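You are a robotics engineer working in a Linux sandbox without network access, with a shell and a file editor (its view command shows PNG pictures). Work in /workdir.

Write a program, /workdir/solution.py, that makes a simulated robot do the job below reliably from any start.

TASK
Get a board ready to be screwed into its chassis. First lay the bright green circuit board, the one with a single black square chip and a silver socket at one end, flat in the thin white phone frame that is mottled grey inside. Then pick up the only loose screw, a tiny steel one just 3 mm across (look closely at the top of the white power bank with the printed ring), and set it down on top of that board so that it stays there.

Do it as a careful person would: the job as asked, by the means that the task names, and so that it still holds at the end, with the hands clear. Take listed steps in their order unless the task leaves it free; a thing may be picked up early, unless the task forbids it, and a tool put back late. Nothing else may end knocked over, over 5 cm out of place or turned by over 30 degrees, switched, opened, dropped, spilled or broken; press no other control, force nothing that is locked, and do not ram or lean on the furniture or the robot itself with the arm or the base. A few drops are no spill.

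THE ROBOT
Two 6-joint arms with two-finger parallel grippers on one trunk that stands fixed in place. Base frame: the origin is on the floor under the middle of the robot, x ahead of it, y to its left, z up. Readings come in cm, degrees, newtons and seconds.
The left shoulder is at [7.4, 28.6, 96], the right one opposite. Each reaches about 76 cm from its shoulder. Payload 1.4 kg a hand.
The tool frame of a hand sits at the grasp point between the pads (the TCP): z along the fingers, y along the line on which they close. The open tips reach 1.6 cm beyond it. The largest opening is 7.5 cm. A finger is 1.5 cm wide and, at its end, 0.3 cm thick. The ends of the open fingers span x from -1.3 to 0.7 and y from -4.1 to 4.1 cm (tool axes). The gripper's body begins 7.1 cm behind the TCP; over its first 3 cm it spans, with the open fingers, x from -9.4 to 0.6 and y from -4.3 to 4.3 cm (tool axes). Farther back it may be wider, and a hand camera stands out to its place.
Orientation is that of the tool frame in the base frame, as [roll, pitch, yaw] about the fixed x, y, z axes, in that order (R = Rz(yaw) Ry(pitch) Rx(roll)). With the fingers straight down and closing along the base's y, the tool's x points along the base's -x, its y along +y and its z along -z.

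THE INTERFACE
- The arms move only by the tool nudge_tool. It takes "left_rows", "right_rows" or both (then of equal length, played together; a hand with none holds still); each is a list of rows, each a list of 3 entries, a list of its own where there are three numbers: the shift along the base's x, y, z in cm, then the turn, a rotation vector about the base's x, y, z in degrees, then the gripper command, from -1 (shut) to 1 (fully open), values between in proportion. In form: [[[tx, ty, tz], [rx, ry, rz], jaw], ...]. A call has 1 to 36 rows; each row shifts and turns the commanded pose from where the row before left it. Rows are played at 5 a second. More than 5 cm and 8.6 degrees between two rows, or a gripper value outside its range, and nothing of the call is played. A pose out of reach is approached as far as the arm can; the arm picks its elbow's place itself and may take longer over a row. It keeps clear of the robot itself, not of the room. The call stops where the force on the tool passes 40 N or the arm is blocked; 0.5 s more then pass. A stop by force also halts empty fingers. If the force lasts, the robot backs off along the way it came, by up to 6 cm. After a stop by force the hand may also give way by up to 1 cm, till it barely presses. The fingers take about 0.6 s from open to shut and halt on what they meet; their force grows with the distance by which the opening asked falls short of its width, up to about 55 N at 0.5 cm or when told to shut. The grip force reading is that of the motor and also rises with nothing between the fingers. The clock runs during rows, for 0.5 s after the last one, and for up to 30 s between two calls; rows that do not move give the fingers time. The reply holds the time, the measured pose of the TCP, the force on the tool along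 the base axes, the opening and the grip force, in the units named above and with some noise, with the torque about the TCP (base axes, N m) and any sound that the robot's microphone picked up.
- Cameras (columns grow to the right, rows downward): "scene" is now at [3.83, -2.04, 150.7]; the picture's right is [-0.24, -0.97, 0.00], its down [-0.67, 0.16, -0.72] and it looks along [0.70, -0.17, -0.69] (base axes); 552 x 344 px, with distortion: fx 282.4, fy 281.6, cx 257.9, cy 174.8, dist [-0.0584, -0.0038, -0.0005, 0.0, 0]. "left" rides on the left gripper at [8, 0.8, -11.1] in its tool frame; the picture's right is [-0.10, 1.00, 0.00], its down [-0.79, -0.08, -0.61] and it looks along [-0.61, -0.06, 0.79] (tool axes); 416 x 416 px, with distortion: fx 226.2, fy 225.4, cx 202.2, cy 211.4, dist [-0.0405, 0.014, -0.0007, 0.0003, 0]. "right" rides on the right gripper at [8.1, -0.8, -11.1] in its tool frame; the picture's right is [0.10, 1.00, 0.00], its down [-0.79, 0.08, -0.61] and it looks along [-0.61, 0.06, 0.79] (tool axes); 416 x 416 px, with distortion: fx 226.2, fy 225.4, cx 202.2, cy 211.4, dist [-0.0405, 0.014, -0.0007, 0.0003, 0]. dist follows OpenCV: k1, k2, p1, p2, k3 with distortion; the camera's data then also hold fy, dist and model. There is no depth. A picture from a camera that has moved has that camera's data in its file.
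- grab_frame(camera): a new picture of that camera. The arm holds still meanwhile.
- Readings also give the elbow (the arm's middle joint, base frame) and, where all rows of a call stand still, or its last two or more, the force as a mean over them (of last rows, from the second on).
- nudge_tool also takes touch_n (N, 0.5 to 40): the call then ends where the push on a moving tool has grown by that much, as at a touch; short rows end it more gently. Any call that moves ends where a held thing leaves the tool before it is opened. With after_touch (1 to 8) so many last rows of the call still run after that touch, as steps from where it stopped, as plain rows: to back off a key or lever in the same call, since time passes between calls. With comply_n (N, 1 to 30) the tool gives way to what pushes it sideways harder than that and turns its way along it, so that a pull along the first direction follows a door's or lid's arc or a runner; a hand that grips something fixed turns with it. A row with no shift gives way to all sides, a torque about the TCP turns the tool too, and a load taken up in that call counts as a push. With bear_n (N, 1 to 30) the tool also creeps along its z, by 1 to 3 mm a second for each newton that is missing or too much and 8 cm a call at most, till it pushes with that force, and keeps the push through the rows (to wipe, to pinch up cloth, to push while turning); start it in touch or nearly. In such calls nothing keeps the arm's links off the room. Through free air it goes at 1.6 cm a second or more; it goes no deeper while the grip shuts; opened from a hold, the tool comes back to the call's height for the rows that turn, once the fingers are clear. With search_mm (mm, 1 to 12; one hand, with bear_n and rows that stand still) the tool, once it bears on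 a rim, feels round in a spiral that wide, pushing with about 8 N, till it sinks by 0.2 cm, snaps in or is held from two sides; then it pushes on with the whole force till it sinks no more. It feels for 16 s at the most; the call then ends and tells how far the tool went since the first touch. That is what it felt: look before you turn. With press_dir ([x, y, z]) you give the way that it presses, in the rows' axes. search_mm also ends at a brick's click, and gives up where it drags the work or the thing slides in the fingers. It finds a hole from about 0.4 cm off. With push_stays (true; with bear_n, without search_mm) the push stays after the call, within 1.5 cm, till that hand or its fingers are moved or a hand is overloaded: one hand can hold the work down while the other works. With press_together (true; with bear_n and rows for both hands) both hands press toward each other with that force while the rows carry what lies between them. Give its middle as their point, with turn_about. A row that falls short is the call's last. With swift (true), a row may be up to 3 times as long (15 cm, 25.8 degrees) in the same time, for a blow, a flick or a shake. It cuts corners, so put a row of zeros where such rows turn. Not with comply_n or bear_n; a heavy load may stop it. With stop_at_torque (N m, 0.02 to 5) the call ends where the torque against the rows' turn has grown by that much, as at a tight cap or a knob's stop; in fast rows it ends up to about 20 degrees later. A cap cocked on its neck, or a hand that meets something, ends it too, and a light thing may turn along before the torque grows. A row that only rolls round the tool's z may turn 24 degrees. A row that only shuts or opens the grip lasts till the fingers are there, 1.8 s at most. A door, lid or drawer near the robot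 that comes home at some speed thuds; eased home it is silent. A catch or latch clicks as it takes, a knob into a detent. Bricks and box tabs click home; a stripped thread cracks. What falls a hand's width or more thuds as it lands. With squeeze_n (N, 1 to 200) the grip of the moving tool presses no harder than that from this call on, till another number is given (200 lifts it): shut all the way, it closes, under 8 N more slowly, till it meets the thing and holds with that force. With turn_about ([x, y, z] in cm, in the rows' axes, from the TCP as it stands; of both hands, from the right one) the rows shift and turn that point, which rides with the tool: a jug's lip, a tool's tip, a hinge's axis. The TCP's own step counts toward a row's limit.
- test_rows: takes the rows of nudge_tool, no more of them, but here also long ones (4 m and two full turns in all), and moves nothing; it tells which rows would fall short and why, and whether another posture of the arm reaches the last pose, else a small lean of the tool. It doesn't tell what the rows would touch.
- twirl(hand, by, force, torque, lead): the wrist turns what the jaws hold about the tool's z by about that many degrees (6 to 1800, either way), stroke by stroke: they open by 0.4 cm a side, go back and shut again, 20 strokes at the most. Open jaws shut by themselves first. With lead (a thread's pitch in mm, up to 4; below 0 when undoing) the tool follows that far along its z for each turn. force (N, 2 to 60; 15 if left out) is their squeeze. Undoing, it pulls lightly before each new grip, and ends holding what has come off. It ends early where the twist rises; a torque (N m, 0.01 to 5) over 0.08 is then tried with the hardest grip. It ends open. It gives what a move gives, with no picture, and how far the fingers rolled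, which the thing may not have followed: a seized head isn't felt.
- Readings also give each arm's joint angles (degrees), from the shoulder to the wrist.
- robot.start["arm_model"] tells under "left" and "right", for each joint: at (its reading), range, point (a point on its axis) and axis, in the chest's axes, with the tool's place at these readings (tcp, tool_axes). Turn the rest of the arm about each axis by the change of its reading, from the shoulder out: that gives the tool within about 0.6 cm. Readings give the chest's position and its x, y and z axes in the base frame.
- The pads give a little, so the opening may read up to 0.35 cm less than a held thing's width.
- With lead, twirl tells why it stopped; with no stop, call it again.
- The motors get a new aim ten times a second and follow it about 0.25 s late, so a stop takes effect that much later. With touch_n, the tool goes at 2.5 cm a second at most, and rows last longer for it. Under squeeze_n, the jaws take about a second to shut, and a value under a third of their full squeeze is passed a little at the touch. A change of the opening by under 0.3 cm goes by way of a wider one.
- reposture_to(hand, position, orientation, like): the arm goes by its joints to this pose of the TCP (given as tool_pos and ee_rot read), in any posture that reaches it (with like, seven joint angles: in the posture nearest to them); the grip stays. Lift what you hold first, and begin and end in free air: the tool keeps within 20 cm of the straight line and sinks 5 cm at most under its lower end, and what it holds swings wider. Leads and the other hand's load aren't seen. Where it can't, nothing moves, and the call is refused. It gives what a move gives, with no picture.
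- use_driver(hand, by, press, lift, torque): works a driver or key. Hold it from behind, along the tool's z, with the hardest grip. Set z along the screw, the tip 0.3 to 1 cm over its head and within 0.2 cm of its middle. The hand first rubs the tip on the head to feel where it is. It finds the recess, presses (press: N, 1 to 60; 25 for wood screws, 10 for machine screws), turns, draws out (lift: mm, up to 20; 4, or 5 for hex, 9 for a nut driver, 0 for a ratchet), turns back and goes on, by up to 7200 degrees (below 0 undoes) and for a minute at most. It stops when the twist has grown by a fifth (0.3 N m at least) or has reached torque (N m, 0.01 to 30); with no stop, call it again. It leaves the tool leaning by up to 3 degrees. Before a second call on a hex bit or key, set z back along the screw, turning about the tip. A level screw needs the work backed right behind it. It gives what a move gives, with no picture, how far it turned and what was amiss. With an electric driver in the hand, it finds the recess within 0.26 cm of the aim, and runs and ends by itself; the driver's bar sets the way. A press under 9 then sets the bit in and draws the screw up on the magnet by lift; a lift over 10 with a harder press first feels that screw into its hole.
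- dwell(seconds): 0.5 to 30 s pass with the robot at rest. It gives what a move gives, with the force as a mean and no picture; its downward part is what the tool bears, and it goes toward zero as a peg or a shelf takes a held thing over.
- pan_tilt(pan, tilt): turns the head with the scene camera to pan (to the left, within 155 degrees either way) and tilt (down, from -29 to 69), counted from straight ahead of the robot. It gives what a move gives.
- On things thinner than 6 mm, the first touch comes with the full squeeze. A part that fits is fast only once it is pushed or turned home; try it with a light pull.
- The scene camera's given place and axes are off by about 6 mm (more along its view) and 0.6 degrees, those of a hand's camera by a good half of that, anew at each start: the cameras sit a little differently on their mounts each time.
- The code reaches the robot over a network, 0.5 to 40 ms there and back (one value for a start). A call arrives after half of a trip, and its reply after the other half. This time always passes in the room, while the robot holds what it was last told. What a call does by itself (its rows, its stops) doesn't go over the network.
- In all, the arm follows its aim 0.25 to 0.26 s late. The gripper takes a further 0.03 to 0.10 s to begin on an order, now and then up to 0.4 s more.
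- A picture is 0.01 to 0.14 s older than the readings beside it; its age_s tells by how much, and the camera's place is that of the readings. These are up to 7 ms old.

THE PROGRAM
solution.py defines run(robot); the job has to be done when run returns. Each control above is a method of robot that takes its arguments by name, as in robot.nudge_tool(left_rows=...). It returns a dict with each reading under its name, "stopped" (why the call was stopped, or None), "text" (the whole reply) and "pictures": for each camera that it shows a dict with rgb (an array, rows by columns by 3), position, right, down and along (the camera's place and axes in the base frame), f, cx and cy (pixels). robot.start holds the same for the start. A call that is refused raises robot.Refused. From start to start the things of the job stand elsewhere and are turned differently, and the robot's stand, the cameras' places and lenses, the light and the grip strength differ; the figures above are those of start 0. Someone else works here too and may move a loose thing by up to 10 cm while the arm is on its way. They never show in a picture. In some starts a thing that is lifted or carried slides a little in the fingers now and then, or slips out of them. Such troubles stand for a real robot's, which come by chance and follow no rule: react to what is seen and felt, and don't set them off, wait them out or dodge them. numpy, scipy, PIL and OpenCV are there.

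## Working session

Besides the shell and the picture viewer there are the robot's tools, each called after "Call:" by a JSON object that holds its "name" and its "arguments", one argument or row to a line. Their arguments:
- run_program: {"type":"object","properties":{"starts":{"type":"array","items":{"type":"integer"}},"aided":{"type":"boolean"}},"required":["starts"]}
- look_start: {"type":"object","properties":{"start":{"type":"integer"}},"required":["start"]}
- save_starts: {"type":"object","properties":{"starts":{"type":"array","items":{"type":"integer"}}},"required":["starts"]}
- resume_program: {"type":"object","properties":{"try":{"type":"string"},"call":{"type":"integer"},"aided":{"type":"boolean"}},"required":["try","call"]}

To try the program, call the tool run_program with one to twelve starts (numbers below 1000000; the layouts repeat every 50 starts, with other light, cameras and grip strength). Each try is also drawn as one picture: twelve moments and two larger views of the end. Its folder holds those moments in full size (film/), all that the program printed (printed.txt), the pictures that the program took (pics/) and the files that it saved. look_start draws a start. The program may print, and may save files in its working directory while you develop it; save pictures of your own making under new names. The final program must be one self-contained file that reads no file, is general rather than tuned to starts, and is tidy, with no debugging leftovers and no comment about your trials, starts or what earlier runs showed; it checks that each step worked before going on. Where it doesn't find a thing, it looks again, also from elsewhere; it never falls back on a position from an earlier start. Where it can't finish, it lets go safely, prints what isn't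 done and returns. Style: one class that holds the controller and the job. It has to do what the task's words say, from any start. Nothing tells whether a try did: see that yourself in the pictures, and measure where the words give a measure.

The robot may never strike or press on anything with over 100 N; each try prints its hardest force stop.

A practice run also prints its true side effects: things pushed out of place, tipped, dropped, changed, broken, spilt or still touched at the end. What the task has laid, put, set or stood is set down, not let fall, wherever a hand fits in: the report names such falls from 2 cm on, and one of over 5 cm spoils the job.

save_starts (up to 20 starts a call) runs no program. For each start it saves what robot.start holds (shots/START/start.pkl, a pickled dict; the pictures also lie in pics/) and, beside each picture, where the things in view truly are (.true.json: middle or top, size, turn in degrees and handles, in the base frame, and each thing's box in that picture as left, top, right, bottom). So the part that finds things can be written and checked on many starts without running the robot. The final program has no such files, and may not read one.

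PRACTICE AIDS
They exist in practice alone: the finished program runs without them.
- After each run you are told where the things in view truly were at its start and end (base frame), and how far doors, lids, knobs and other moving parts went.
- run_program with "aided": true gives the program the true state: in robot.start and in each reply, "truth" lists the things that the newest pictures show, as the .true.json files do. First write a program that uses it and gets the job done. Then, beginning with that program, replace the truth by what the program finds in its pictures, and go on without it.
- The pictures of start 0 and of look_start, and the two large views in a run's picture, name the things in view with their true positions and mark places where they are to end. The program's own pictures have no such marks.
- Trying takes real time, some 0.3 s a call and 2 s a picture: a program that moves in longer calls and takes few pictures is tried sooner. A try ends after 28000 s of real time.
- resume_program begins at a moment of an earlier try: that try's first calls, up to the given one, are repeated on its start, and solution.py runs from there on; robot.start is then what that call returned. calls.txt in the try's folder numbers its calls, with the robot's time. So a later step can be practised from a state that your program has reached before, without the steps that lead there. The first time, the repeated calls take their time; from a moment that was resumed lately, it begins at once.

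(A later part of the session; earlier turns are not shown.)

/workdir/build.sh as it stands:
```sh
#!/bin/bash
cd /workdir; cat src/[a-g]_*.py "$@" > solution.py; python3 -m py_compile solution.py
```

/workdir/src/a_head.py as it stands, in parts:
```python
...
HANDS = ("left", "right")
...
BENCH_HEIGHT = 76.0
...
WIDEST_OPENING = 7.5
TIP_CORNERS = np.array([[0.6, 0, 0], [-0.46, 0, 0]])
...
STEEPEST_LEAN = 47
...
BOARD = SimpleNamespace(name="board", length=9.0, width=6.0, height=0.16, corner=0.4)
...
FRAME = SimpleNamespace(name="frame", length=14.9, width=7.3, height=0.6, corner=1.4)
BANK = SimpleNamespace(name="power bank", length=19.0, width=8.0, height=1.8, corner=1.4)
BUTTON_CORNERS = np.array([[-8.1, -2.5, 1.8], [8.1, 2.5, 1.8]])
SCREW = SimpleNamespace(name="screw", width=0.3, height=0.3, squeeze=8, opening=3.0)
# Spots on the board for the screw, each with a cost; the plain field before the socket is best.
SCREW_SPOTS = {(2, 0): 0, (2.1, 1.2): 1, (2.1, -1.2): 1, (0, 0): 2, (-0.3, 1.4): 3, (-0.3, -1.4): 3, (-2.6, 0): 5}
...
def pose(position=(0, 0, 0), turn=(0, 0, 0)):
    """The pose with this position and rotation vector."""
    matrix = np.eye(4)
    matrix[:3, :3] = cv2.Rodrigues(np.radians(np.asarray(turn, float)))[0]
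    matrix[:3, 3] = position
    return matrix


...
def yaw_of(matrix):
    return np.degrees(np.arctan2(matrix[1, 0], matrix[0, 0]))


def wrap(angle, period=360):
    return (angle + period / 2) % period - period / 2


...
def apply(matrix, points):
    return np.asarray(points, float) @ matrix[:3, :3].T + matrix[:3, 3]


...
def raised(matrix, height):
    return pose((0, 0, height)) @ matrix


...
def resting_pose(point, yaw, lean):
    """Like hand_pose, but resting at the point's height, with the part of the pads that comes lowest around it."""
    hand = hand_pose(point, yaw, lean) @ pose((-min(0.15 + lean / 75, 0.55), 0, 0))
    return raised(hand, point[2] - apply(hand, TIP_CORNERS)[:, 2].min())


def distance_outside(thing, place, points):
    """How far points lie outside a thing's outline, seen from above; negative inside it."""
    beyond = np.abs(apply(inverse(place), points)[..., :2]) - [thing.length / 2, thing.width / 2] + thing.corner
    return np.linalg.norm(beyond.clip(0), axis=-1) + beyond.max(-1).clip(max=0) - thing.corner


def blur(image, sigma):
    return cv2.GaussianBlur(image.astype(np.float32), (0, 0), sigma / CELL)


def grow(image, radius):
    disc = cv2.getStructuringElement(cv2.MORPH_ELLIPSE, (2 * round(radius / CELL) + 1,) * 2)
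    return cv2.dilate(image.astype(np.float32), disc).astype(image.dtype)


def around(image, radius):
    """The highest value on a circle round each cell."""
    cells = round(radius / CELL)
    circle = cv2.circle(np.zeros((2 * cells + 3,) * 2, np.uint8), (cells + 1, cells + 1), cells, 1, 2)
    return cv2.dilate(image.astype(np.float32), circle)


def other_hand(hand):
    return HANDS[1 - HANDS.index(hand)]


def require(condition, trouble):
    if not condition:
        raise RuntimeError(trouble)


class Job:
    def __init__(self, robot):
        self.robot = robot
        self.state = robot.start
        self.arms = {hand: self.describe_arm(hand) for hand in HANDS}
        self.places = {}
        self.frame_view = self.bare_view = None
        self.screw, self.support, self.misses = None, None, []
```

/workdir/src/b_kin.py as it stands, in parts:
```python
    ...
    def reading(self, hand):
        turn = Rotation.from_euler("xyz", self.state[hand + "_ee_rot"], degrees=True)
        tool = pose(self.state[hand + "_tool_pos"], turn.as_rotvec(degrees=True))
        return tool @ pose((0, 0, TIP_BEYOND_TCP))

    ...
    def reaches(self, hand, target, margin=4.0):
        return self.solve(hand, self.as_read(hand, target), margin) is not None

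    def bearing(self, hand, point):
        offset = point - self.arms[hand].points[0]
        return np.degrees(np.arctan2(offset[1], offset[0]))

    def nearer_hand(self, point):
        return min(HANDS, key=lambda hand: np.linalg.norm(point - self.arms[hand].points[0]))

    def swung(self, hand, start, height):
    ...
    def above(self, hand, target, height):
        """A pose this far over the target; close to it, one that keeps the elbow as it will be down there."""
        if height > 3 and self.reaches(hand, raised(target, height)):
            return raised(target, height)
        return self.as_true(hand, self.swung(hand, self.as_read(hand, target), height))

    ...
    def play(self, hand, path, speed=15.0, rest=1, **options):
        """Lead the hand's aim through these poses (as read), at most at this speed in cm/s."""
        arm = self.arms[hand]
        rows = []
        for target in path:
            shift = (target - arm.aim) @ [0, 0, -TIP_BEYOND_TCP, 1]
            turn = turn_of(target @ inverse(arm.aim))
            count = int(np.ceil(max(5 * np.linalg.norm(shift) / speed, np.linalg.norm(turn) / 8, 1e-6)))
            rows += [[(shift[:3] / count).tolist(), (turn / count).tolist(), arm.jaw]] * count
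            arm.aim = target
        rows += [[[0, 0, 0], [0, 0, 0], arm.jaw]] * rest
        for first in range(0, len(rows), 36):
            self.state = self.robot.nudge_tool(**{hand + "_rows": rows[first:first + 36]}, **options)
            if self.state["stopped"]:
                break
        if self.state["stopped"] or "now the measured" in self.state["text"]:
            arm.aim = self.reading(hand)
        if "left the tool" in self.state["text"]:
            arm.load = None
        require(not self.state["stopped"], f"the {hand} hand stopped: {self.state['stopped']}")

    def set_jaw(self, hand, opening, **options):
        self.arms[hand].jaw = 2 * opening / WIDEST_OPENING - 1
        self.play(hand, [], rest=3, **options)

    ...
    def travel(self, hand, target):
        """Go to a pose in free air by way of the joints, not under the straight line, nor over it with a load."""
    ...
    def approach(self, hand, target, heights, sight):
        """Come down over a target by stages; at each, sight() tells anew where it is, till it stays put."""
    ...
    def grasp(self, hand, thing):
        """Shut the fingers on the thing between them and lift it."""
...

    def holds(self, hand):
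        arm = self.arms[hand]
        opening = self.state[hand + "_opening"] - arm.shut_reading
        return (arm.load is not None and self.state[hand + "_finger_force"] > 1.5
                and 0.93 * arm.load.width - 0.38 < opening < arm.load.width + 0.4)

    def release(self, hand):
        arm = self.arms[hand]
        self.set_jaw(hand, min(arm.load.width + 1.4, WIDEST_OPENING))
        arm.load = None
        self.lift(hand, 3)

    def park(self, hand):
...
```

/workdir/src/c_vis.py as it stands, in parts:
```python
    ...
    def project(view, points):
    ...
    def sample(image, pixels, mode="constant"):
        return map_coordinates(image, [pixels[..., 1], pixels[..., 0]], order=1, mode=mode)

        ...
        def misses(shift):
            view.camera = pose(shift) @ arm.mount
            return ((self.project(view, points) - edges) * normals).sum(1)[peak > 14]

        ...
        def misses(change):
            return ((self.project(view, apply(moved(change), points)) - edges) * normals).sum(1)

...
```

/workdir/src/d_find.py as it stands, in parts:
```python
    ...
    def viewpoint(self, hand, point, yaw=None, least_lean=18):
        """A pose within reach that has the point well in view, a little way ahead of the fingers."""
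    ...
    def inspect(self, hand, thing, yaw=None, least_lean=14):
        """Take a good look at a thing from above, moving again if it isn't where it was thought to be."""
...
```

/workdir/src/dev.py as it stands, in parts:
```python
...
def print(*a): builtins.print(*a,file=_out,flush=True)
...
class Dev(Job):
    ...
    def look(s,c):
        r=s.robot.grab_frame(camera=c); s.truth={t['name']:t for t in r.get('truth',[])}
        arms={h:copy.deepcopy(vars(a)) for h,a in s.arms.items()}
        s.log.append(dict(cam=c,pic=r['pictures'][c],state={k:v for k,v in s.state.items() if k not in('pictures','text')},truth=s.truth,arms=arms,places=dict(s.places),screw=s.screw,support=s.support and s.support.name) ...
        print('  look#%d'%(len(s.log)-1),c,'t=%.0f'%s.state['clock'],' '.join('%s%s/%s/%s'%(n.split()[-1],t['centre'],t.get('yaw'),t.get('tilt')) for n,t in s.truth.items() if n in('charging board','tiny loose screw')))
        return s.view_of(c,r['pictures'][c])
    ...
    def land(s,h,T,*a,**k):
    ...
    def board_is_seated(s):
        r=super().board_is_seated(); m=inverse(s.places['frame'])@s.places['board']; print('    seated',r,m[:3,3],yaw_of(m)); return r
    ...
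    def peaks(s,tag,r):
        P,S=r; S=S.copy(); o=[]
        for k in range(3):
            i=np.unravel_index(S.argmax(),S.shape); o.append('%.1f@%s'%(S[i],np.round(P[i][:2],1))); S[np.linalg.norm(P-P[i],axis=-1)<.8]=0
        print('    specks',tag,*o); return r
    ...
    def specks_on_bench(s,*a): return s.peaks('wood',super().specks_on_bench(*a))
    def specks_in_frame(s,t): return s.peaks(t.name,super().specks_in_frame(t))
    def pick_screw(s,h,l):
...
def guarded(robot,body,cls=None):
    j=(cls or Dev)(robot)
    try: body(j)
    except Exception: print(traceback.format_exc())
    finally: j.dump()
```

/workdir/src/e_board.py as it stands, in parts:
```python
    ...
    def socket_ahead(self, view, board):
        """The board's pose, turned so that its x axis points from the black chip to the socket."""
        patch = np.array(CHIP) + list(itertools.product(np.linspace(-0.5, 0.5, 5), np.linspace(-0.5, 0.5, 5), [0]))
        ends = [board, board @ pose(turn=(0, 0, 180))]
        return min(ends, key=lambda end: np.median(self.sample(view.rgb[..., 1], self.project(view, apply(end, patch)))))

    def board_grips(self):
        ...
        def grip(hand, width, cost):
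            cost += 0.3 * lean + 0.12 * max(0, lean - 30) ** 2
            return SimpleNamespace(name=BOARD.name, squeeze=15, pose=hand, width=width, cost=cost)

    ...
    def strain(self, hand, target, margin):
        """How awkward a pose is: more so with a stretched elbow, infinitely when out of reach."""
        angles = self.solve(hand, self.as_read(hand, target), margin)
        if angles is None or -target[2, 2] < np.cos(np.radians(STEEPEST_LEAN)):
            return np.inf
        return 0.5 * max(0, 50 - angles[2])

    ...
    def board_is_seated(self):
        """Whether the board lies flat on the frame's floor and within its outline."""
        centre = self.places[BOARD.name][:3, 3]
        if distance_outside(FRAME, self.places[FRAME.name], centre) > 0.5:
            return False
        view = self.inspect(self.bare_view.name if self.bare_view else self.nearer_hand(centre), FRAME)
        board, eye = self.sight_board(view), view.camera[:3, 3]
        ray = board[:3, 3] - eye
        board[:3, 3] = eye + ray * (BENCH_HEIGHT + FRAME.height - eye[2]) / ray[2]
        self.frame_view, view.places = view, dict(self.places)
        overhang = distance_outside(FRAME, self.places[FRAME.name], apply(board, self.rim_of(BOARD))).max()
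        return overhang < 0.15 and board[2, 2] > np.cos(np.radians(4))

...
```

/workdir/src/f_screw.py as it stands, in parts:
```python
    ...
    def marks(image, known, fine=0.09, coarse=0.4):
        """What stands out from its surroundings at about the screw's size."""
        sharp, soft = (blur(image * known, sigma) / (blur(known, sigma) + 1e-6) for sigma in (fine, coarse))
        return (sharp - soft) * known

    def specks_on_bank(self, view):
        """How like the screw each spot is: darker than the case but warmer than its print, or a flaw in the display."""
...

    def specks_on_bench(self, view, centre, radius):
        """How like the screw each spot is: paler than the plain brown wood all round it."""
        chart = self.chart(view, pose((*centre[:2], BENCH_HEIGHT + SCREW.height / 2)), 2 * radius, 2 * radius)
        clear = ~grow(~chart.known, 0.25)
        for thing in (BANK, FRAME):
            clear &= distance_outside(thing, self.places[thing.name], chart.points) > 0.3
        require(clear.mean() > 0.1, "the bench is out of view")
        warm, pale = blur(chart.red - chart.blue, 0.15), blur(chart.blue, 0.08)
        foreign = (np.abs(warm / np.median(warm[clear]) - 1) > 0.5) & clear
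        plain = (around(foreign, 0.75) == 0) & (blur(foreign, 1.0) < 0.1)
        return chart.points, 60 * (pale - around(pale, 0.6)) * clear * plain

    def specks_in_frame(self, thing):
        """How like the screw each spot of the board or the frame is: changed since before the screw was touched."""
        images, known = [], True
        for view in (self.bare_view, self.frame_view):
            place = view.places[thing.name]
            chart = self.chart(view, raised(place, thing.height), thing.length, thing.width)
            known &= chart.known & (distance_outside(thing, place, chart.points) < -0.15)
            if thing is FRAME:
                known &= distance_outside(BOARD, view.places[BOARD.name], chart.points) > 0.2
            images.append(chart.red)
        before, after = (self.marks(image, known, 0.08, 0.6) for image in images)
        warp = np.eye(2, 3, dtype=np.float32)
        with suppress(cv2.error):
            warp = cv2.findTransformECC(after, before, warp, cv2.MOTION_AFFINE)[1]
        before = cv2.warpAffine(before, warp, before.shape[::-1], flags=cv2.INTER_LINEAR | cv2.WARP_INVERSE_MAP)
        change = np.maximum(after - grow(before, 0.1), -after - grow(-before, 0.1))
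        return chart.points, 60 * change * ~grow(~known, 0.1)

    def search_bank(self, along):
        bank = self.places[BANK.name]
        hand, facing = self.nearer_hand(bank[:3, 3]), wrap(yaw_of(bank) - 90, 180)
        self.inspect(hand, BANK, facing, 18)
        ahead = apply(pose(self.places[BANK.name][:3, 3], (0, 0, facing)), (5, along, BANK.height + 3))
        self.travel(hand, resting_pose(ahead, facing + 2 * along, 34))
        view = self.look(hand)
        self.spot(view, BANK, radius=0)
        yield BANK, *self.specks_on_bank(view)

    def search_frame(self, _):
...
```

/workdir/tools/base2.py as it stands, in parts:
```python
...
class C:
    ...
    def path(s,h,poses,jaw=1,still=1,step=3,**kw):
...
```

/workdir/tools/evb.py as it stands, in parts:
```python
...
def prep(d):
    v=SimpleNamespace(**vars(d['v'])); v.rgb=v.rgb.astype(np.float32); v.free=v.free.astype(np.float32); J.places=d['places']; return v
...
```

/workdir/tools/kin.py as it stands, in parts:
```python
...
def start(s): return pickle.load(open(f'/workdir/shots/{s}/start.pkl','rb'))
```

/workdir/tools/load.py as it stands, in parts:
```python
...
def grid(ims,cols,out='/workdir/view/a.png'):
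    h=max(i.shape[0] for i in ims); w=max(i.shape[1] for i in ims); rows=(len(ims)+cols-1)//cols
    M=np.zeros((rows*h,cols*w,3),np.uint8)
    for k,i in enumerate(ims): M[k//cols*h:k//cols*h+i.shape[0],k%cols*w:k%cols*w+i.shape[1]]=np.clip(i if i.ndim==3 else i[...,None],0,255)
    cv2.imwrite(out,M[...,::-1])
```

```bash
cd /workdir && python3 - <<'E'
def sub(p,old,new,n=1):
    s=open(p).read(); assert s.count(old)>=1,(p,old); open(p,'w').write(s.replace(old,new) if n==0 else s.replace(old,new,n))
def cut(p,a,b,new):
    s=open(p).read(); i=s.index(a); j=s.index(b,i) if b else len(s); open(p,'w').write(s[:i]+new+s[j:])
A,B,C,D,E_,F,G=['src/'+n for n in ('a_head.py','b_kin.py','c_vis.py','d_find.py','e_board.py','f_screw.py','g_job.py')]
sub(A,'pose((-min(0.15 + lean / 75, 0.55), 0, 0))','pose((-0.15 - lean / 130, 0, 0))')
sub(A,'SCREW = SimpleNamespace(name="screw", width=0.3, height=0.3, squeeze=8, opening=3.0)',
 '# The fingers let go of the screw by a hair only: on opening wider they would drag the board along.\nSCREW = SimpleNamespace(name="screw", width=0.3, height=0.3, squeeze=8, opening=3.0, parting=0.7)')
sub(B,'''        if self.state["stopped"] or "now the measured" in self.state["text"]:
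            arm.aim = self.reading(hand)
''','''        if self.state["stopped"] or "now the measured" in self.state["text"]:
            arm.aim = self.reading(hand)
        elif "out of reach" in self.state["text"]:
            self.reset_aim(hand)
''')
sub(B,'''            if self.state["stopped"]:
                break
''','''            if self.state["stopped"] or "out of reach" in self.state["text"]:
                break
''')
sub(B,'''    def set_jaw(self''','''    def reset_aim(self, hand):
        """After a move that fell short, make the hand aim where it is."""
        self.arms[hand].aim = self.reading(hand)
        self.state = self.robot.reposture_to(hand=hand, position=self.state[hand + "_tool_pos"],
                                             orientation=self.state[hand + "_ee_rot"],
                                             like=self.state[hand + "_joint angles"])

    def set_jaw(self''')
sub(B,'self.set_jaw(hand, min(arm.load.width + 1.4, WIDEST_OPENING))','self.set_jaw(hand, arm.load.parting)')
sub(B,'''    def nearer_hand(self, point):
        return min(HANDS, key=lambda hand: np.linalg.norm(point - self.arms[hand].points[0]))
''','''    def stretch(self, hand, point):
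        return np.linalg.norm((point - self.arms[hand].points[0])[:2])

    def nearer_hand(self, point):
        return min(HANDS, key=lambda hand: self.stretch(hand, point))
''')
sub(E_,'return SimpleNamespace(name=BOARD.name, squeeze=15, pose=hand, width=width, cost=cost)','return SimpleNamespace(name=BOARD.name, squeeze=15, pose=hand, width=width, parting=width + 1.4, cost=cost)')
sub(E_,'''        ends = [board, board @ pose(turn=(0, 0, 180))]
        return min(ends, key=lambda end: np.median(self.sample(view.rgb[..., 1], self.project(view, apply(end, patch)))))''',
'''        return min([board, board @ pose(turn=(0, 0, 180))],
                   key=lambda end: np.median(self.sample(view.rgb[..., 1], self.project(view, apply(end, patch)))))''')
sub(E_,'self.frame_view, view.places = view, dict(self.places)','self.board_view, view.board = view, board')
sub(A,'self.frame_view = self.bare_view = None','self.board_view = self.bare_view = None')
cut(F,'    def specks_on_bench',None,'''    def specks_on_bench(self, view, centre, radius):
        """How like the screw each spot is: paler than the plain brown wood all round it."""
        chart = self.chart(view, pose((*centre[:2], BENCH_HEIGHT + SCREW.height / 4)), 2 * radius, 2 * radius)
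        clear, rays = ~grow(~chart.known, 0.25), view.camera[:3, 3] - chart.points
        for thing, share in itertools.product((BANK, FRAME), (0, 0.5, 1)):
            crossings = chart.points + rays * share * thing.height / rays[..., 2:]
            clear &= distance_outside(thing, self.places[thing.name], crossings) > 0.3
        require(clear.mean() > 0.1, "the bench is out of view")
        warm, pale = blur(chart.red - chart.blue, 0.15), blur(chart.blue, 0.08)
        foreign = (np.abs(warm / np.median(warm[clear]) - 1) > 0.5) & clear
        plain = (around(foreign, 0.75) == 0) & (blur(foreign, 1.0) < 0.1) & (blur(clear, 0.5) > 0.55)
        return chart.points, 50 * (pale - around(pale * clear, 0.6)) * clear * plain

    def specks_on_board(self):
        """How like the screw each spot of the board is: paler than before the screw was touched."""
        images, known = [], True
        for view in (self.bare_view, self.board_view):
            chart = self.chart(view, raised(view.board, BOARD.height), BOARD.length, BOARD.width)
            known &= chart.known & (distance_outside(BOARD, view.board, chart.points) < -0.25)
            images.append(chart.red - chart.green / 2)
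        before, after = (self.marks(image, known, 0.11, 0.6) for image in images)
        warp = np.eye(2, 3, dtype=np.float32)
        with suppress(cv2.error):
            warp = cv2.findTransformECC(after, before, warp, cv2.MOTION_AFFINE)[1]
        before = cv2.warpAffine(before, warp, before.shape[::-1], flags=cv2.INTER_LINEAR | cv2.WARP_INVERSE_MAP)
        return chart.points, 40 * (after - 1.3 * grow(before, 0.1).clip(0)) * ~grow(~known, 0.1)

    def orient(self, view, *things):
        """Correct a view by those of these things that it shows well enough."""
        for thing in things:
            with suppress(RuntimeError):
                self.spot(view, thing, radius=0)
        return view

    def search_bank(self, along):
        bank = self.places[BANK.name]
        hand, facing = self.nearer_hand(bank[:3, 3]), wrap(yaw_of(bank) - 90, 180)
        self.inspect(hand, BANK, facing, 18)
        ahead = apply(pose(self.places[BANK.name][:3, 3], (0, 0, facing)), (5, along, BANK.height + 3))
        self.travel(hand, resting_pose(ahead, facing + 2 * along, 34))
        return BANK, *self.specks_on_bank(self.orient(self.look(hand), BANK))

    def search_board(self, _):
        require(self.board_is_seated(), "the board has left its seat")
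        return BOARD, *self.specks_on_board()

    def search_bench(self, point):
        hand = self.nearer_hand(point)
        self.park(other_hand(hand))
        self.travel(hand, self.viewpoint(hand, point))
        return None, *self.specks_on_bench(self.orient(self.look(hand), BANK, FRAME), point, 7.5)

    def find_screw(self):
        """Search outward from where the screw was last, till a speck leaves no doubt; else take the likeliest."""
        def gap(thing, point):
            return distance_outside(thing, self.places[thing.name], point)

        last = self.screw if self.bare_view else self.places[BANK.name][:3, 3]
        searches = [(gap(BANK, last) + abs(along) / 10, self.search_bank, along) for along in (0, -5, 5)]
        if self.bare_view:
            searches.append((gap(FRAME, last), self.search_board, None))
        for step in itertools.product(range(-33, 34, 11), repeat=2):
            point = np.r_[last[:2] + step, BENCH_HEIGHT]
            if min(np.hypot(*step), gap(BANK, point) + 5, gap(FRAME, point) + 5) < 16:
                searches.append((np.hypot(*step) + 1, self.search_bench, point))
        best, found = 6, None
        for _, search, where in sorted(searches, key=lambda entry: entry[0]):
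            with suppress(RuntimeError):
                support, points, score = search(where)
                for miss in self.misses:
                    score = score * np.where(np.linalg.norm((points - miss)[..., :2], axis=-1) < 0.7, 0.8, 1)
                if score.max() > best:
                    best, found = score.max(), (points[np.unravel_index(score.argmax(), score.shape)], support)
            if best > 9:
                break
        require(found, "the screw is nowhere to be seen")
        point, self.support = found
        self.screw = np.r_[point[:2], BENCH_HEIGHT + (self.support.height if self.support else 0)]

    def nearest_speck(self, view, radius):
        """The likeliest speck within this radius of the screw's last place, and its score."""
        if self.support:
            points, score = self.specks_on_bank(self.orient(view, BANK))
        else:
            points, score = self.specks_on_bench(self.orient(view, BANK, FRAME), self.screw, 5)
        distance = np.linalg.norm((points - self.screw)[..., :2], axis=-1)
        score = score * (0.5 + 0.5 * np.exp(-distance ** 2 / 0.8)) * (distance < radius)
        return points[np.unravel_index(score.argmax(), score.shape)], score.max()

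    def sight_screw(self, view, touching):
        """Find the screw again close to its last place; fingers that touch tell the surface's true height."""
        found, score = self.nearest_speck(view, 3.5)
        require(score > 4, "the screw is no longer where it was")
        self.screw = np.r_[found[:2], self.screw[2]]
        if touching:
            ray = view.camera[:3, 3] - found
            found = found + ray * (apply(view.hand, TIP_CORNERS)[:, 2].min() - self.screw[2]) / ray[2]
        return np.r_[found[:2], self.screw[2]]

    # ------------------------------------------------------------------ moving the screw

    def crowding(self, target):
        """How far the open fingertips intrude on the bank's button or, down on the bench, on the things there."""
        tips = apply(target, list(itertools.product((-0.5, 0.7), np.linspace(-0.6, 0.6, 7) * SCREW.opening, [0])))
        gaps = [np.linalg.norm((tips - corner)[:, :2], axis=1) - 0.8
                for corner in apply(self.places[BANK.name], BUTTON_CORNERS)]
        gaps += [distance_outside(thing, self.places[thing.name], tips) for thing in (BANK, FRAME)
                 if distance_outside(thing, self.places[thing.name], target[:3, 3]) > 0]
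        return max(0, 0.4 - np.min(gaps))

    def stance(self, hand, point, least_lean=8):
        """The easiest way for the fingertips to rest around a point, and its cost."""
        best = SimpleNamespace(cost=np.inf, lean=np.inf)
        if not self.reaches(hand, resting_pose(point, self.bearing(hand, point), STEEPEST_LEAN), 3):
            return best
        for cost, turn, lean in sorted((0.3 * lean + abs(turn) / 10, turn, lean) for turn in range(-90, 91, 15)
                                       for lean in range(max(8, least_lean), STEEPEST_LEAN, 2)):
            yaw = self.bearing(hand, point) + turn
            target = resting_pose(point, yaw, lean)
            cost += 40 * self.crowding(target)
            if cost < best.cost:
                cost += self.strain(hand, target, 3)
                if cost < best.cost:
                    best = SimpleNamespace(cost=cost, yaw=yaw, lean=lean)
        return best

    def relay_spot(self):
        """A free spot on the bench beyond the bank's end, in the bank's axes, that both hands reach with ease."""
        def awkwardness(spot):
            point = apply(self.places[BANK.name], spot)
            gap = min(distance_outside(thing, self.places[thing.name], point) for thing in (BANK, FRAME))
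            return max(self.stretch(hand, point) for hand in HANDS) + 10 * max(0, 4 - gap)

        return min(itertools.product(range(-22, 23, 2), range(-6, 7, 2), [0]), key=awkwardness)

    def plan_screw(self):
        """The hand that takes the screw and where it puts it: on the board, or on the bench for the other hand.

        Fingers that lean far tend to flick the screw away, so a hand that would have to lets the other bring it.
        """
        leans = {hand: self.stance(hand, self.screw).lean for hand in HANDS}
        plans = []
        for hand, (spot, cost) in itertools.product(HANDS, SCREW_SPOTS.items()):
            put = self.stance(hand, apply(self.places[BOARD.name], (*spot, BOARD.height)))
            plans.append((cost + put.cost + 12 * (leans[hand] > 20), hand, (*spot, BOARD.height), put.lean))
        cost, hand, spot, lean = min(plans)
        require(cost < np.inf, "the board is out of reach")
        if leans[hand] > max(20, leans[other_hand(hand)] + 8):
            return other_hand(hand), BANK, self.relay_spot(), 0
        return hand, BOARD, spot, lean

    def pick_screw(self, hand, least_lean):
        """Close in by sight till the fingertips rest on either side of the screw, and lift it."""
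        def sight(touching=False):
            return resting_pose(self.sight_screw(self.look(hand), touching), stance.yaw, stance.lean)

        self.park(other_hand(hand))
        if self.support:
            self.inspect(hand, self.support)
        stance = self.stance(hand, self.screw, least_lean)
        require(stance.cost < np.inf, "the screw is out of reach")
        self.misses.append(self.screw)
        self.set_jaw(hand, SCREW.opening)
        target = self.approach(hand, resting_pose(self.screw, stance.yaw, stance.lean), (3,), sight)
        require(self.crowding(target) < 0.8, "the fingers have no room around the screw")
        self.land(hand, target, (0.2, 0.5), 0.8, lambda: sight(True))
        self.set_jaw(hand, 0.9)
        self.grasp(hand, SCREW)
        if self.gripped_width(hand) < SCREW.width / 2 and self.nearest_speck(self.look(hand), 1.5)[1] > 7:
            self.release(hand)
            require(False, "the screw stayed behind")
        self.misses.pop()
        return stance.lean

    def put_screw(self, hand, thing, spot, least_lean):
        """Carry the screw low over the bench, set the fingertips down on a spot in a thing's axes and let go."""
        def target():
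            return resting_pose(apply(self.places[thing.name], spot), stance.yaw, stance.lean)

        def sight():
            with suppress(RuntimeError):
                self.spot(self.look(hand), FRAME if thing is BOARD else thing)
            return target()

        stance = self.stance(hand, apply(self.places[thing.name], spot), least_lean)
        require(stance.cost < np.inf, "the place for the screw is out of reach")
        self.land(hand, self.approach(hand, target(), (2.5,), sight), (0.6, 0.6), 0.8)
        self.release(hand)

    def move_screw(self):
        hand, thing, spot, lean = self.plan_screw()
        if thing is BOARD and hand != self.board_view.name:
            self.inspect(hand, FRAME)
        self.bare_view = self.bare_view or self.board_view
        lean = self.pick_screw(hand, lean - 28)
        try:
            self.put_screw(hand, thing, spot, lean - 10)
        finally:
            if not self.holds(hand):
                self.screw, self.support = self.where(hand)[:3, 3], None

    def set_screw(self):
        for _ in range(3):
            self.find_screw()
            if self.support is BOARD:
                return
            self.move_screw()
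        require(False, "the screw keeps ending up elsewhere")
''')
sub(B,'''    def holds(self, hand):
        arm = self.arms[hand]
        opening = self.state[hand + "_opening"] - arm.shut_reading
        return (arm.load is not None and self.state[hand + "_finger_force"] > 1.5
                and 0.93 * arm.load.width - 0.38 < opening < arm.load.width + 0.4)
''','''    def gripped_width(self, hand):
        return self.state[hand + "_opening"] - self.arms[hand].shut_reading

    def holds(self, hand):
        load = self.arms[hand].load
        return (load is not None and self.state[hand + "_finger_force"] > 1.5
                and 0.93 * load.width - 0.38 < self.gripped_width(hand) < load.width + 0.4)
''')
sub('src/dev.py',"    def specks_in_frame(s,t): return s.peaks(t.name,super().specks_in_frame(t))","    def specks_on_board(s): return s.peaks('board',super().specks_on_board())")
E
cat > /tmp/t5.py <<'E'
def body(j):
    j.run()
    try:
        P=j.screw if j.screw is not None else j.places['board'][:3,3]; h=j.nearer_hand(P); P=np.r_[P[:2],76.8]
        st=j.stance(h,P); j.travel(h,j.above(h,resting_pose(P,st.yaw,st.lean),1.8)); print('FINAL'); j.look(h); j.park(h)
    except Exception as e: print('no final look',e)
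def run(robot): guarded(robot,body)
E
./build.sh src/dev.py /tmp/t5.py; python3 tools/evw.py | cut -c1-900 | head -14
cat > /tmp/q6.py <<'E'
import sys,json; sys.path.insert(0,'/workdir/tools')
from load import *
for n in range(40):
    J=Job(SimpleNamespace(start=start(n))); T={t['name']:t for t in json.load(open(f'shots/{n}/pics/000_scene.true.json'))} if 1 else 0
    try: b=T['wireless power bank']; f=T['white phone frame']
    except KeyError: print(n,'?'); continue
    J.places={'power bank':pose((*b['centre'][:2],76),(0,0,90)),'frame':pose((*f['centre'][:2],76),(0,0,f['yaw']))}
    J.places['board']=raised(J.places['frame'],.6); J.screw=np.array([b['centre'][0],b['centre'][1]+1.9,77.8])
    p=J.plan_screw(); s='%d bank %s frame %s: %s %s %s'%(n,b['centre'][:2],f['centre'][:2],p[0],p[2],p[3])
    if p[1] is BANK:
        J.screw=apply(J.places['power bank'],p[2]); q=J.plan_screw(); s+=' relay %s leans %s -> %s %s %s'%(J.screw[:2],[J.stance(h,J.screw).lean for h in HANDS],q[0],q[1].name,q[3])
    print(s)
E
python3 /tmp/q6.py
```

```text
656 ghost pct [ 2.21  2.96  4.25  7.21 12.37 25.02]
T 23 25_start1 20 10.0 op 1.65 True h3.7 | T 24 25_start1 21 17.4 op 1.65 True h2.6 | T 25 25_start1 22 38.4 op 7.5 True h3.5 | T 26 25_start1 23 31.1 op 7.5 True h6.6 | T 27 25_start1 24 28.7 op 7.5 True h3.3 | T 28 25_start1 25 21.0 op 7.5 True h2.3 | T 394 28_start10 20 -0.5 op 3.07 True h0.9 | T 396 28_start10 22 14.0 op 0.0 True h3.4 | T 580 28_start24 29 21.4 op 7.46 False h8.3 | T 604 28_start4 19 16.0 op 3.0 True h4.7 | T 608 28_start4 24 1.0 op 7.46 False h8.6 | T 634 28_start6 19 -0.0 op 2.98 True h0.7 | T 1170 30_start35 26 10.8 op 2.95 False h8.7 | 
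G 632 028_start6 17 25.0 [49.5  -0.47] [  1.16 -16.08]
G 373 028_start1 18 24.8 [40.7  -3.48] [ -2.4  -23.02]
G 603 028_start4 18 23.7 [54.35  0.72] [  1.06 -14.11]
G 392 028_start10 18 20.9 [55.41  1.64] [  2.68 -14.47]
G 21 025_start1 18 20.6 [40.99  3.73] [ -2.39 -15.92]
G 22 025_start1 19 20.5 [40.84  3.74] [ -2.55 -15.91]
G 19 025_start1 16 19.4 [40.58  3.9 ] [ -2.8  -15.75]
G 20 025_start1 17 18.9 [40.79  3.85] [ -2.59 -15.8 ]
G 1060 030_start31 3 18.8 [48.01  1.09] [ 4.77 -9.36]
G 362 028_start1 7 16.7 [ 28.37 -16.46] [-14.83 -36.91]
G 493 028_start10 136 16.0 [ 63.89 -13.85] [ 10.19 -30.1 ]
G 643 028_start9 5 14.5 [34.09 -8.79] [-13.31 -28.89]Traceback (most recent call last):
  File "/tmp/q6.py", line 4, in <module>
    J=Job(SimpleNamespace(start=start(n))); T={t['name']:t for t in json.load(open(f'shots/{n}/pics/000_scene.true.json'))} if 1 else 0
                                               ~^^^^^^^^
TypeError: string indices must be integers, not 'str'
```

```bash
cd /workdir && python3 - <<'E'
p='src/f_screw.py'; s=open(p).read()
s=s.replace("clear, rays = ~grow(~chart.known, 0.25),","clear, rays = ~grow(~chart.known, 0.5),")
s=s.replace("plain = (around(foreign, 0.75) == 0) & (blur(foreign, 1.0) < 0.1) & (blur(clear, 0.5) > 0.55)","plain = clear & (around(foreign, 0.75) == 0) & (blur(foreign, 1.0) < 0.1)")
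s=s.replace("50 * (pale - around(pale * clear, 0.6)) * clear * plain","50 * (pale - around(pale, 0.6)) * plain")
open(p,'w').write(s)
E
python3 tools/evw.py | cut -c1-900 | head -16; head -c 300 shots/0/pics/000_scene.true.json; sed -i "s|for t in json.load(open(f'shots/{n}/pics/000_scene.true.json'))}|for c in ('scene','left','right') for d in [json.load(open(f'shots/{n}/pics/000_{c}.true.json'))] for t in d['things']}|" /tmp/q6.py; python3 /tmp/q6.py
```

```text
656 ghost pct [ 1.95  2.53  3.16  3.65  4.64 29.28]
T 23 25_start1 20 10.0 op 1.65 True h3.7 | T 24 25_start1 21 17.4 op 1.65 True h2.6 | T 25 25_start1 22 38.4 op 7.5 True h3.5 | T 26 25_start1 23 31.1 op 7.5 True h6.6 | T 27 25_start1 24 28.7 op 7.5 True h3.3 | T 28 25_start1 25 21.0 op 7.5 True h2.3 | T 394 28_start10 20 -0.0 op 3.07 True h0.9 | T 396 28_start10 22 14.0 op 0.0 True h3.4 | T 580 28_start24 29 21.4 op 7.46 False h8.3 | T 604 28_start4 19 16.0 op 3.0 True h4.7 | T 608 28_start4 24 1.0 op 7.46 False h8.6 | T 634 28_start6 19 -0.0 op 2.98 True h0.7 | T 1170 30_start35 26 10.8 op 2.95 False h8.7 | 
G 20 025_start1 17 29.3 [46.69 -0.5 ] [  3.31 -20.15]
G 632 028_start6 17 25.0 [49.5  -0.47] [  1.16 -16.08]
G 603 028_start4 18 23.7 [54.35  0.72] [  1.06 -14.11]
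G 392 028_start10 18 20.9 [55.41  1.64] [  2.68 -14.47]
G 21 025_start1 18 20.6 [40.99  3.73] [ -2.39 -15.92]
G 22 025_start1 19 20.5 [40.84  3.74] [ -2.55 -15.91]
G 643 028_start9 5 14.5 [34.09 -8.79] [-13.31 -28.89]
G 19 025_start1 16 13.2 [40.63  4.  ] [ -2.75 -15.65]
G 622 028_start6 7 5.3 [71.92 -5.2 ] [ 23.47 -20.75]
G 394 028_start10 20 5.1 [55.86  2.06] [  3.14 -14.64]
G 359 028_start1 4 5.1 [50.04 -9.8 ] [  6.84 -30.25]
G 504 028_start10 148 4.8 [ 75.69 -20.73] [ 21.99 -36.98]
G 1056 030_start22 53 4.7 [23.53 12.18] [-20.88  -6.51]
G 460 028_start10 95 4.7 [ 76.69 -19.78] [ 22.99 -36.03]
{"time_s": 0.0, "things": [{"name": "charging board", "centre": [44.2, -21.7, 76.3], "size": [9.0, 6.0, 0.6], "yaw": -178.0, "tilt": 0, "foot_top_z": [76.0, 76.6], "box": [277, 240, 307, 270]}, {"name": "white phone frame", "centre": [68.2, -15.0, 76.3], "size": [14.8, 7.2, 0.6], "yaw": 47.0, "tilt"0 bank [52.9, 10.0] frame [68.2, -15.0]: left (-14, 6, 0) 0 relay [46.9 -4. ] leans [16, 8] -> right board 46
1 bank [42.9, 20.0] frame [53.7, -0.2]: left (2, 0, 0.16) 28
2 bank [52.9, 15.0] frame [56.0, -8.0]: left (2, 0, 0.16) 34
3 bank [47.9, 15.0] frame [55.8, -5.2]: left (2, 0, 0.16) 30
4 bank [52.9, 15.0] frame [62.5, -3.6]: left (0, 0, 0.16) 46
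5 bank [47.9, 15.0] frame [56.6, -4.7]: left (2, 0, 0.16) 32
6 bank [47.9, 15.0] frame [64.8, -8.8]: left (-14, 6, 0) 0 relay [41.9  1. ] leans [8, 8] -> right board 34
7 bank [52.9, 15.0] frame [67.5, -8.5]: left (-16, 6, 0) 0 relay [46.9 -1. ] leans [12, 10] -> right board 46
8 bank [47.9, 10.0] frame [43.8, -10.6]: left (2, 0, 0.16) 22
9 bank [47.9, 20.0] frame [65.4, 0.0]: left (-0.3, 1.4, 0.16) 46
10 bank [52.9, 15.0] frame [69.4, -8.6]: left (-16, 6, 0) 0 relay [46.9 -1. ] leans [12, 10] -> right board 46
11 bank [42.9, 15.0] frame [57.6, -11.0]: left (2, 0, 0.16) 42
12 bank [52.9, 10.0] frame [68.0, -17.9]: left (-14, 6, 0) 0 relay [46.9 -4. ] leans [16, 8] -> right board 34
13 bank [47.9, 15.0] frame [66.5, -6.5]: left (-16, 6, 0) 0 relay [41.9 -1. ] leans [8, 8] -> right board 46
14 bank [42.9, 15.0] frame [48.0, -2.0]: left (2, 0, 0.16) 18
15 bank [47.9, 10.0] frame [62.8, -11.7]: left (-14, 6, 0) 0 relay [41.9 -4. ] leans [8, 8] -> right board 26
16 bank [42.9, 15.0] frame [50.9, -15.2]: left (2, 0, 0.16) 38
17 bank [47.9, 20.0] frame [57.1, -2.7]: left (2, 0, 0.16) 28
18 bank [47.9, 10.0] frame [58.4, -10.8]: left (-0.3, 1.4, 0.16) 44
19 bank [47.9, 10.0] frame [62.9, -11.8]: left (-14, 6, 0) 0 relay [41.9 -4. ] leans [8, 8] -> right board 30
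20 bank [42.9, 15.0] frame [57.2, -7.6]: left (2.1, -1.2, 0.16) 38
21 bank [42.9, 10.0] frame [48.0, -7.0]: left (2, 0, 0.16) 26
22 bank [42.9, 20.0] frame [53.5, -5.1]: left (2, 0, 0.16) 32
23 bank [47.9, 15.0] frame [54.9, -15.8]: left (2, 0, 0.16) 44
24 bank [47.9, 10.0] frame [61.6, -11.4]: left (-14, 6, 0) 0 relay [41.9 -4. ] leans [8, 8] -> right board 26
25 bank [42.9, 15.0] frame [41.7, -6.8]: left (2, 0, 0.16) 16
26 bank [47.9, 15.0] frame [50.2, -6.0]: left (2, 0, 0.16) 20
27 bank [47.9, 10.0] frame [57.9, -12.9]: left (-0.3, 1.4, 0.16) 46
28 bank [47.9, 10.0] frame [60.8, -11.9]: left (2.1, -1.2, 0.16) 46
29 bank [52.9, 10.0] frame [64.1, -10.8]: left (-14, 6, 0) 0 relay [46.9 -4. ] leans [16, 8] -> right board 38
30 bank [47.9, 10.0] frame [53.0, -9.2]: left (2, 0, 0.16) 32
31 bank [42.9, 10.0] frame [57.7, -8.0]: left (2, 0, 0.16) 38
32 bank [52.9, 15.0] frame [66.7, -10.3]: left (-14, 6, 0) 0 relay [46.9  1. ] leans [10, 12] -> right board 46
33 bank [47.9, 15.0] frame [47.7, -6.1]: left (2, 0, 0.16) 24
34 bank [42.9, 20.0] frame [59.3, -0.8]: left (2, 0, 0.16) 32
35 bank [42.9, 15.0] frame [58.6, -11.3]: left (-0.3, -1.4, 0.16) 46
36 bank [42.9, 15.0] frame [57.7, -9.1]: left (2, 0, 0.16) 38
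37 bank [52.9, 10.0] frame [50.6, -9.9]: left (2.1, -1.2, 0.16) 26
38 bank [42.9, 15.0] frame [56.5, -11.0]: left (0, 0, 0.16) 44
39 bank [47.9, 15.0] frame [44.1, -7.2]: left (2, 0, 0.16) 20
```

```bash
cd /workdir && cat > /tmp/q7.py <<'E'
import sys; sys.path.insert(0,'/workdir/tools')
from evw import *
ims=[]
for k in (20,643,622,359,504,1056):
    d=D[k]; v=prep(d); c=apply(v.camera,(0,-.45,1))-v.camera[:3,3]; c=v.camera[:3,3]+c*(76-v.camera[2,3])/c[2]
    P,S=J.specks_on_bench(v,c,7.5); ch=J.chart(v,pose((*c[:2],76.07)),15,15); im=255*(ch.rgb/np.percentile(ch.rgb,99)).clip(0,1)**.7; im=im.astype(np.float32).copy()
    y,x=np.unravel_index(S.argmax(),S.shape); cv2.circle(im,(int(x),int(y)),12,(255,0,0),1); ims.append(im); print(k,np.median((ch.red-ch.blue)[ch.known]))
grid(ims,6)
E
python3 /tmp/q7.py
```

```text
20 0.26261902
643 0.19490671
622 0.22701788
359 0.17730999
504 0.29349256
1056 0.24773836
```

View /workdir/view/a.png

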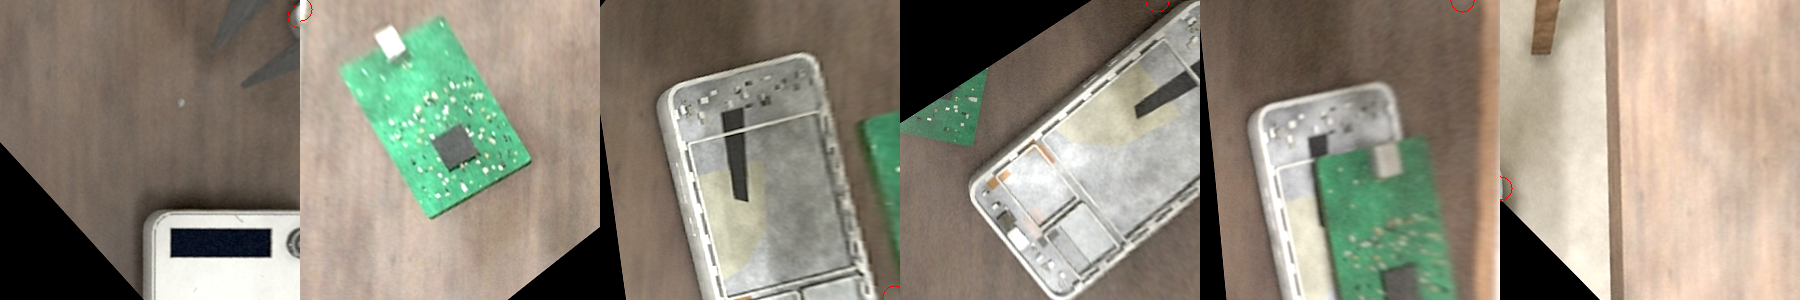

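```bash
cd /workdir && python3 - <<'E'
p='src/f_screw.py'; s=open(p).read()
s=s.replace("        return chart.points, 50 * (pale - around(pale, 0.6)) * plain","        plain &= np.abs(chart.points - centre)[..., :2].max(-1) < radius - 0.7\n        return chart.points, 50 * (pale - around(pale, 0.6)) * plain")
open(p,'w').write(s)
E
sed -i 's/c=apply(v.camera,(0,-.45,1))-v.camera\[:3,3\]/c=apply(v.camera,(0,-.45,1))-v.camera[:3,3]/' tools/evw.py; python3 tools/evw.py | cut -c1-100 | head -13 | tail -6; ./build.sh src/dev.py /tmp/t5.py
```

```text
G 20 025_start1 17 18.9 [40.79  3.85] [ -2.59 -15.8 ]
G 19 025_start1 16 13.2 [40.63  4.  ] [ -2.75 -15.65]
G 394 028_start10 20 5.1 [55.86  2.06] [  3.14 -14.64]
G 804 029_start6 2 3.7 [58.19 10.12] [10.1  -5.43]
G 384 028_start10 10 3.6 [63.41  9.41] [10.41 -5.1 ]
G 449 028_start10 82 3.5 [ 67.24 -18.23] [ 13.54 -34.48]
```

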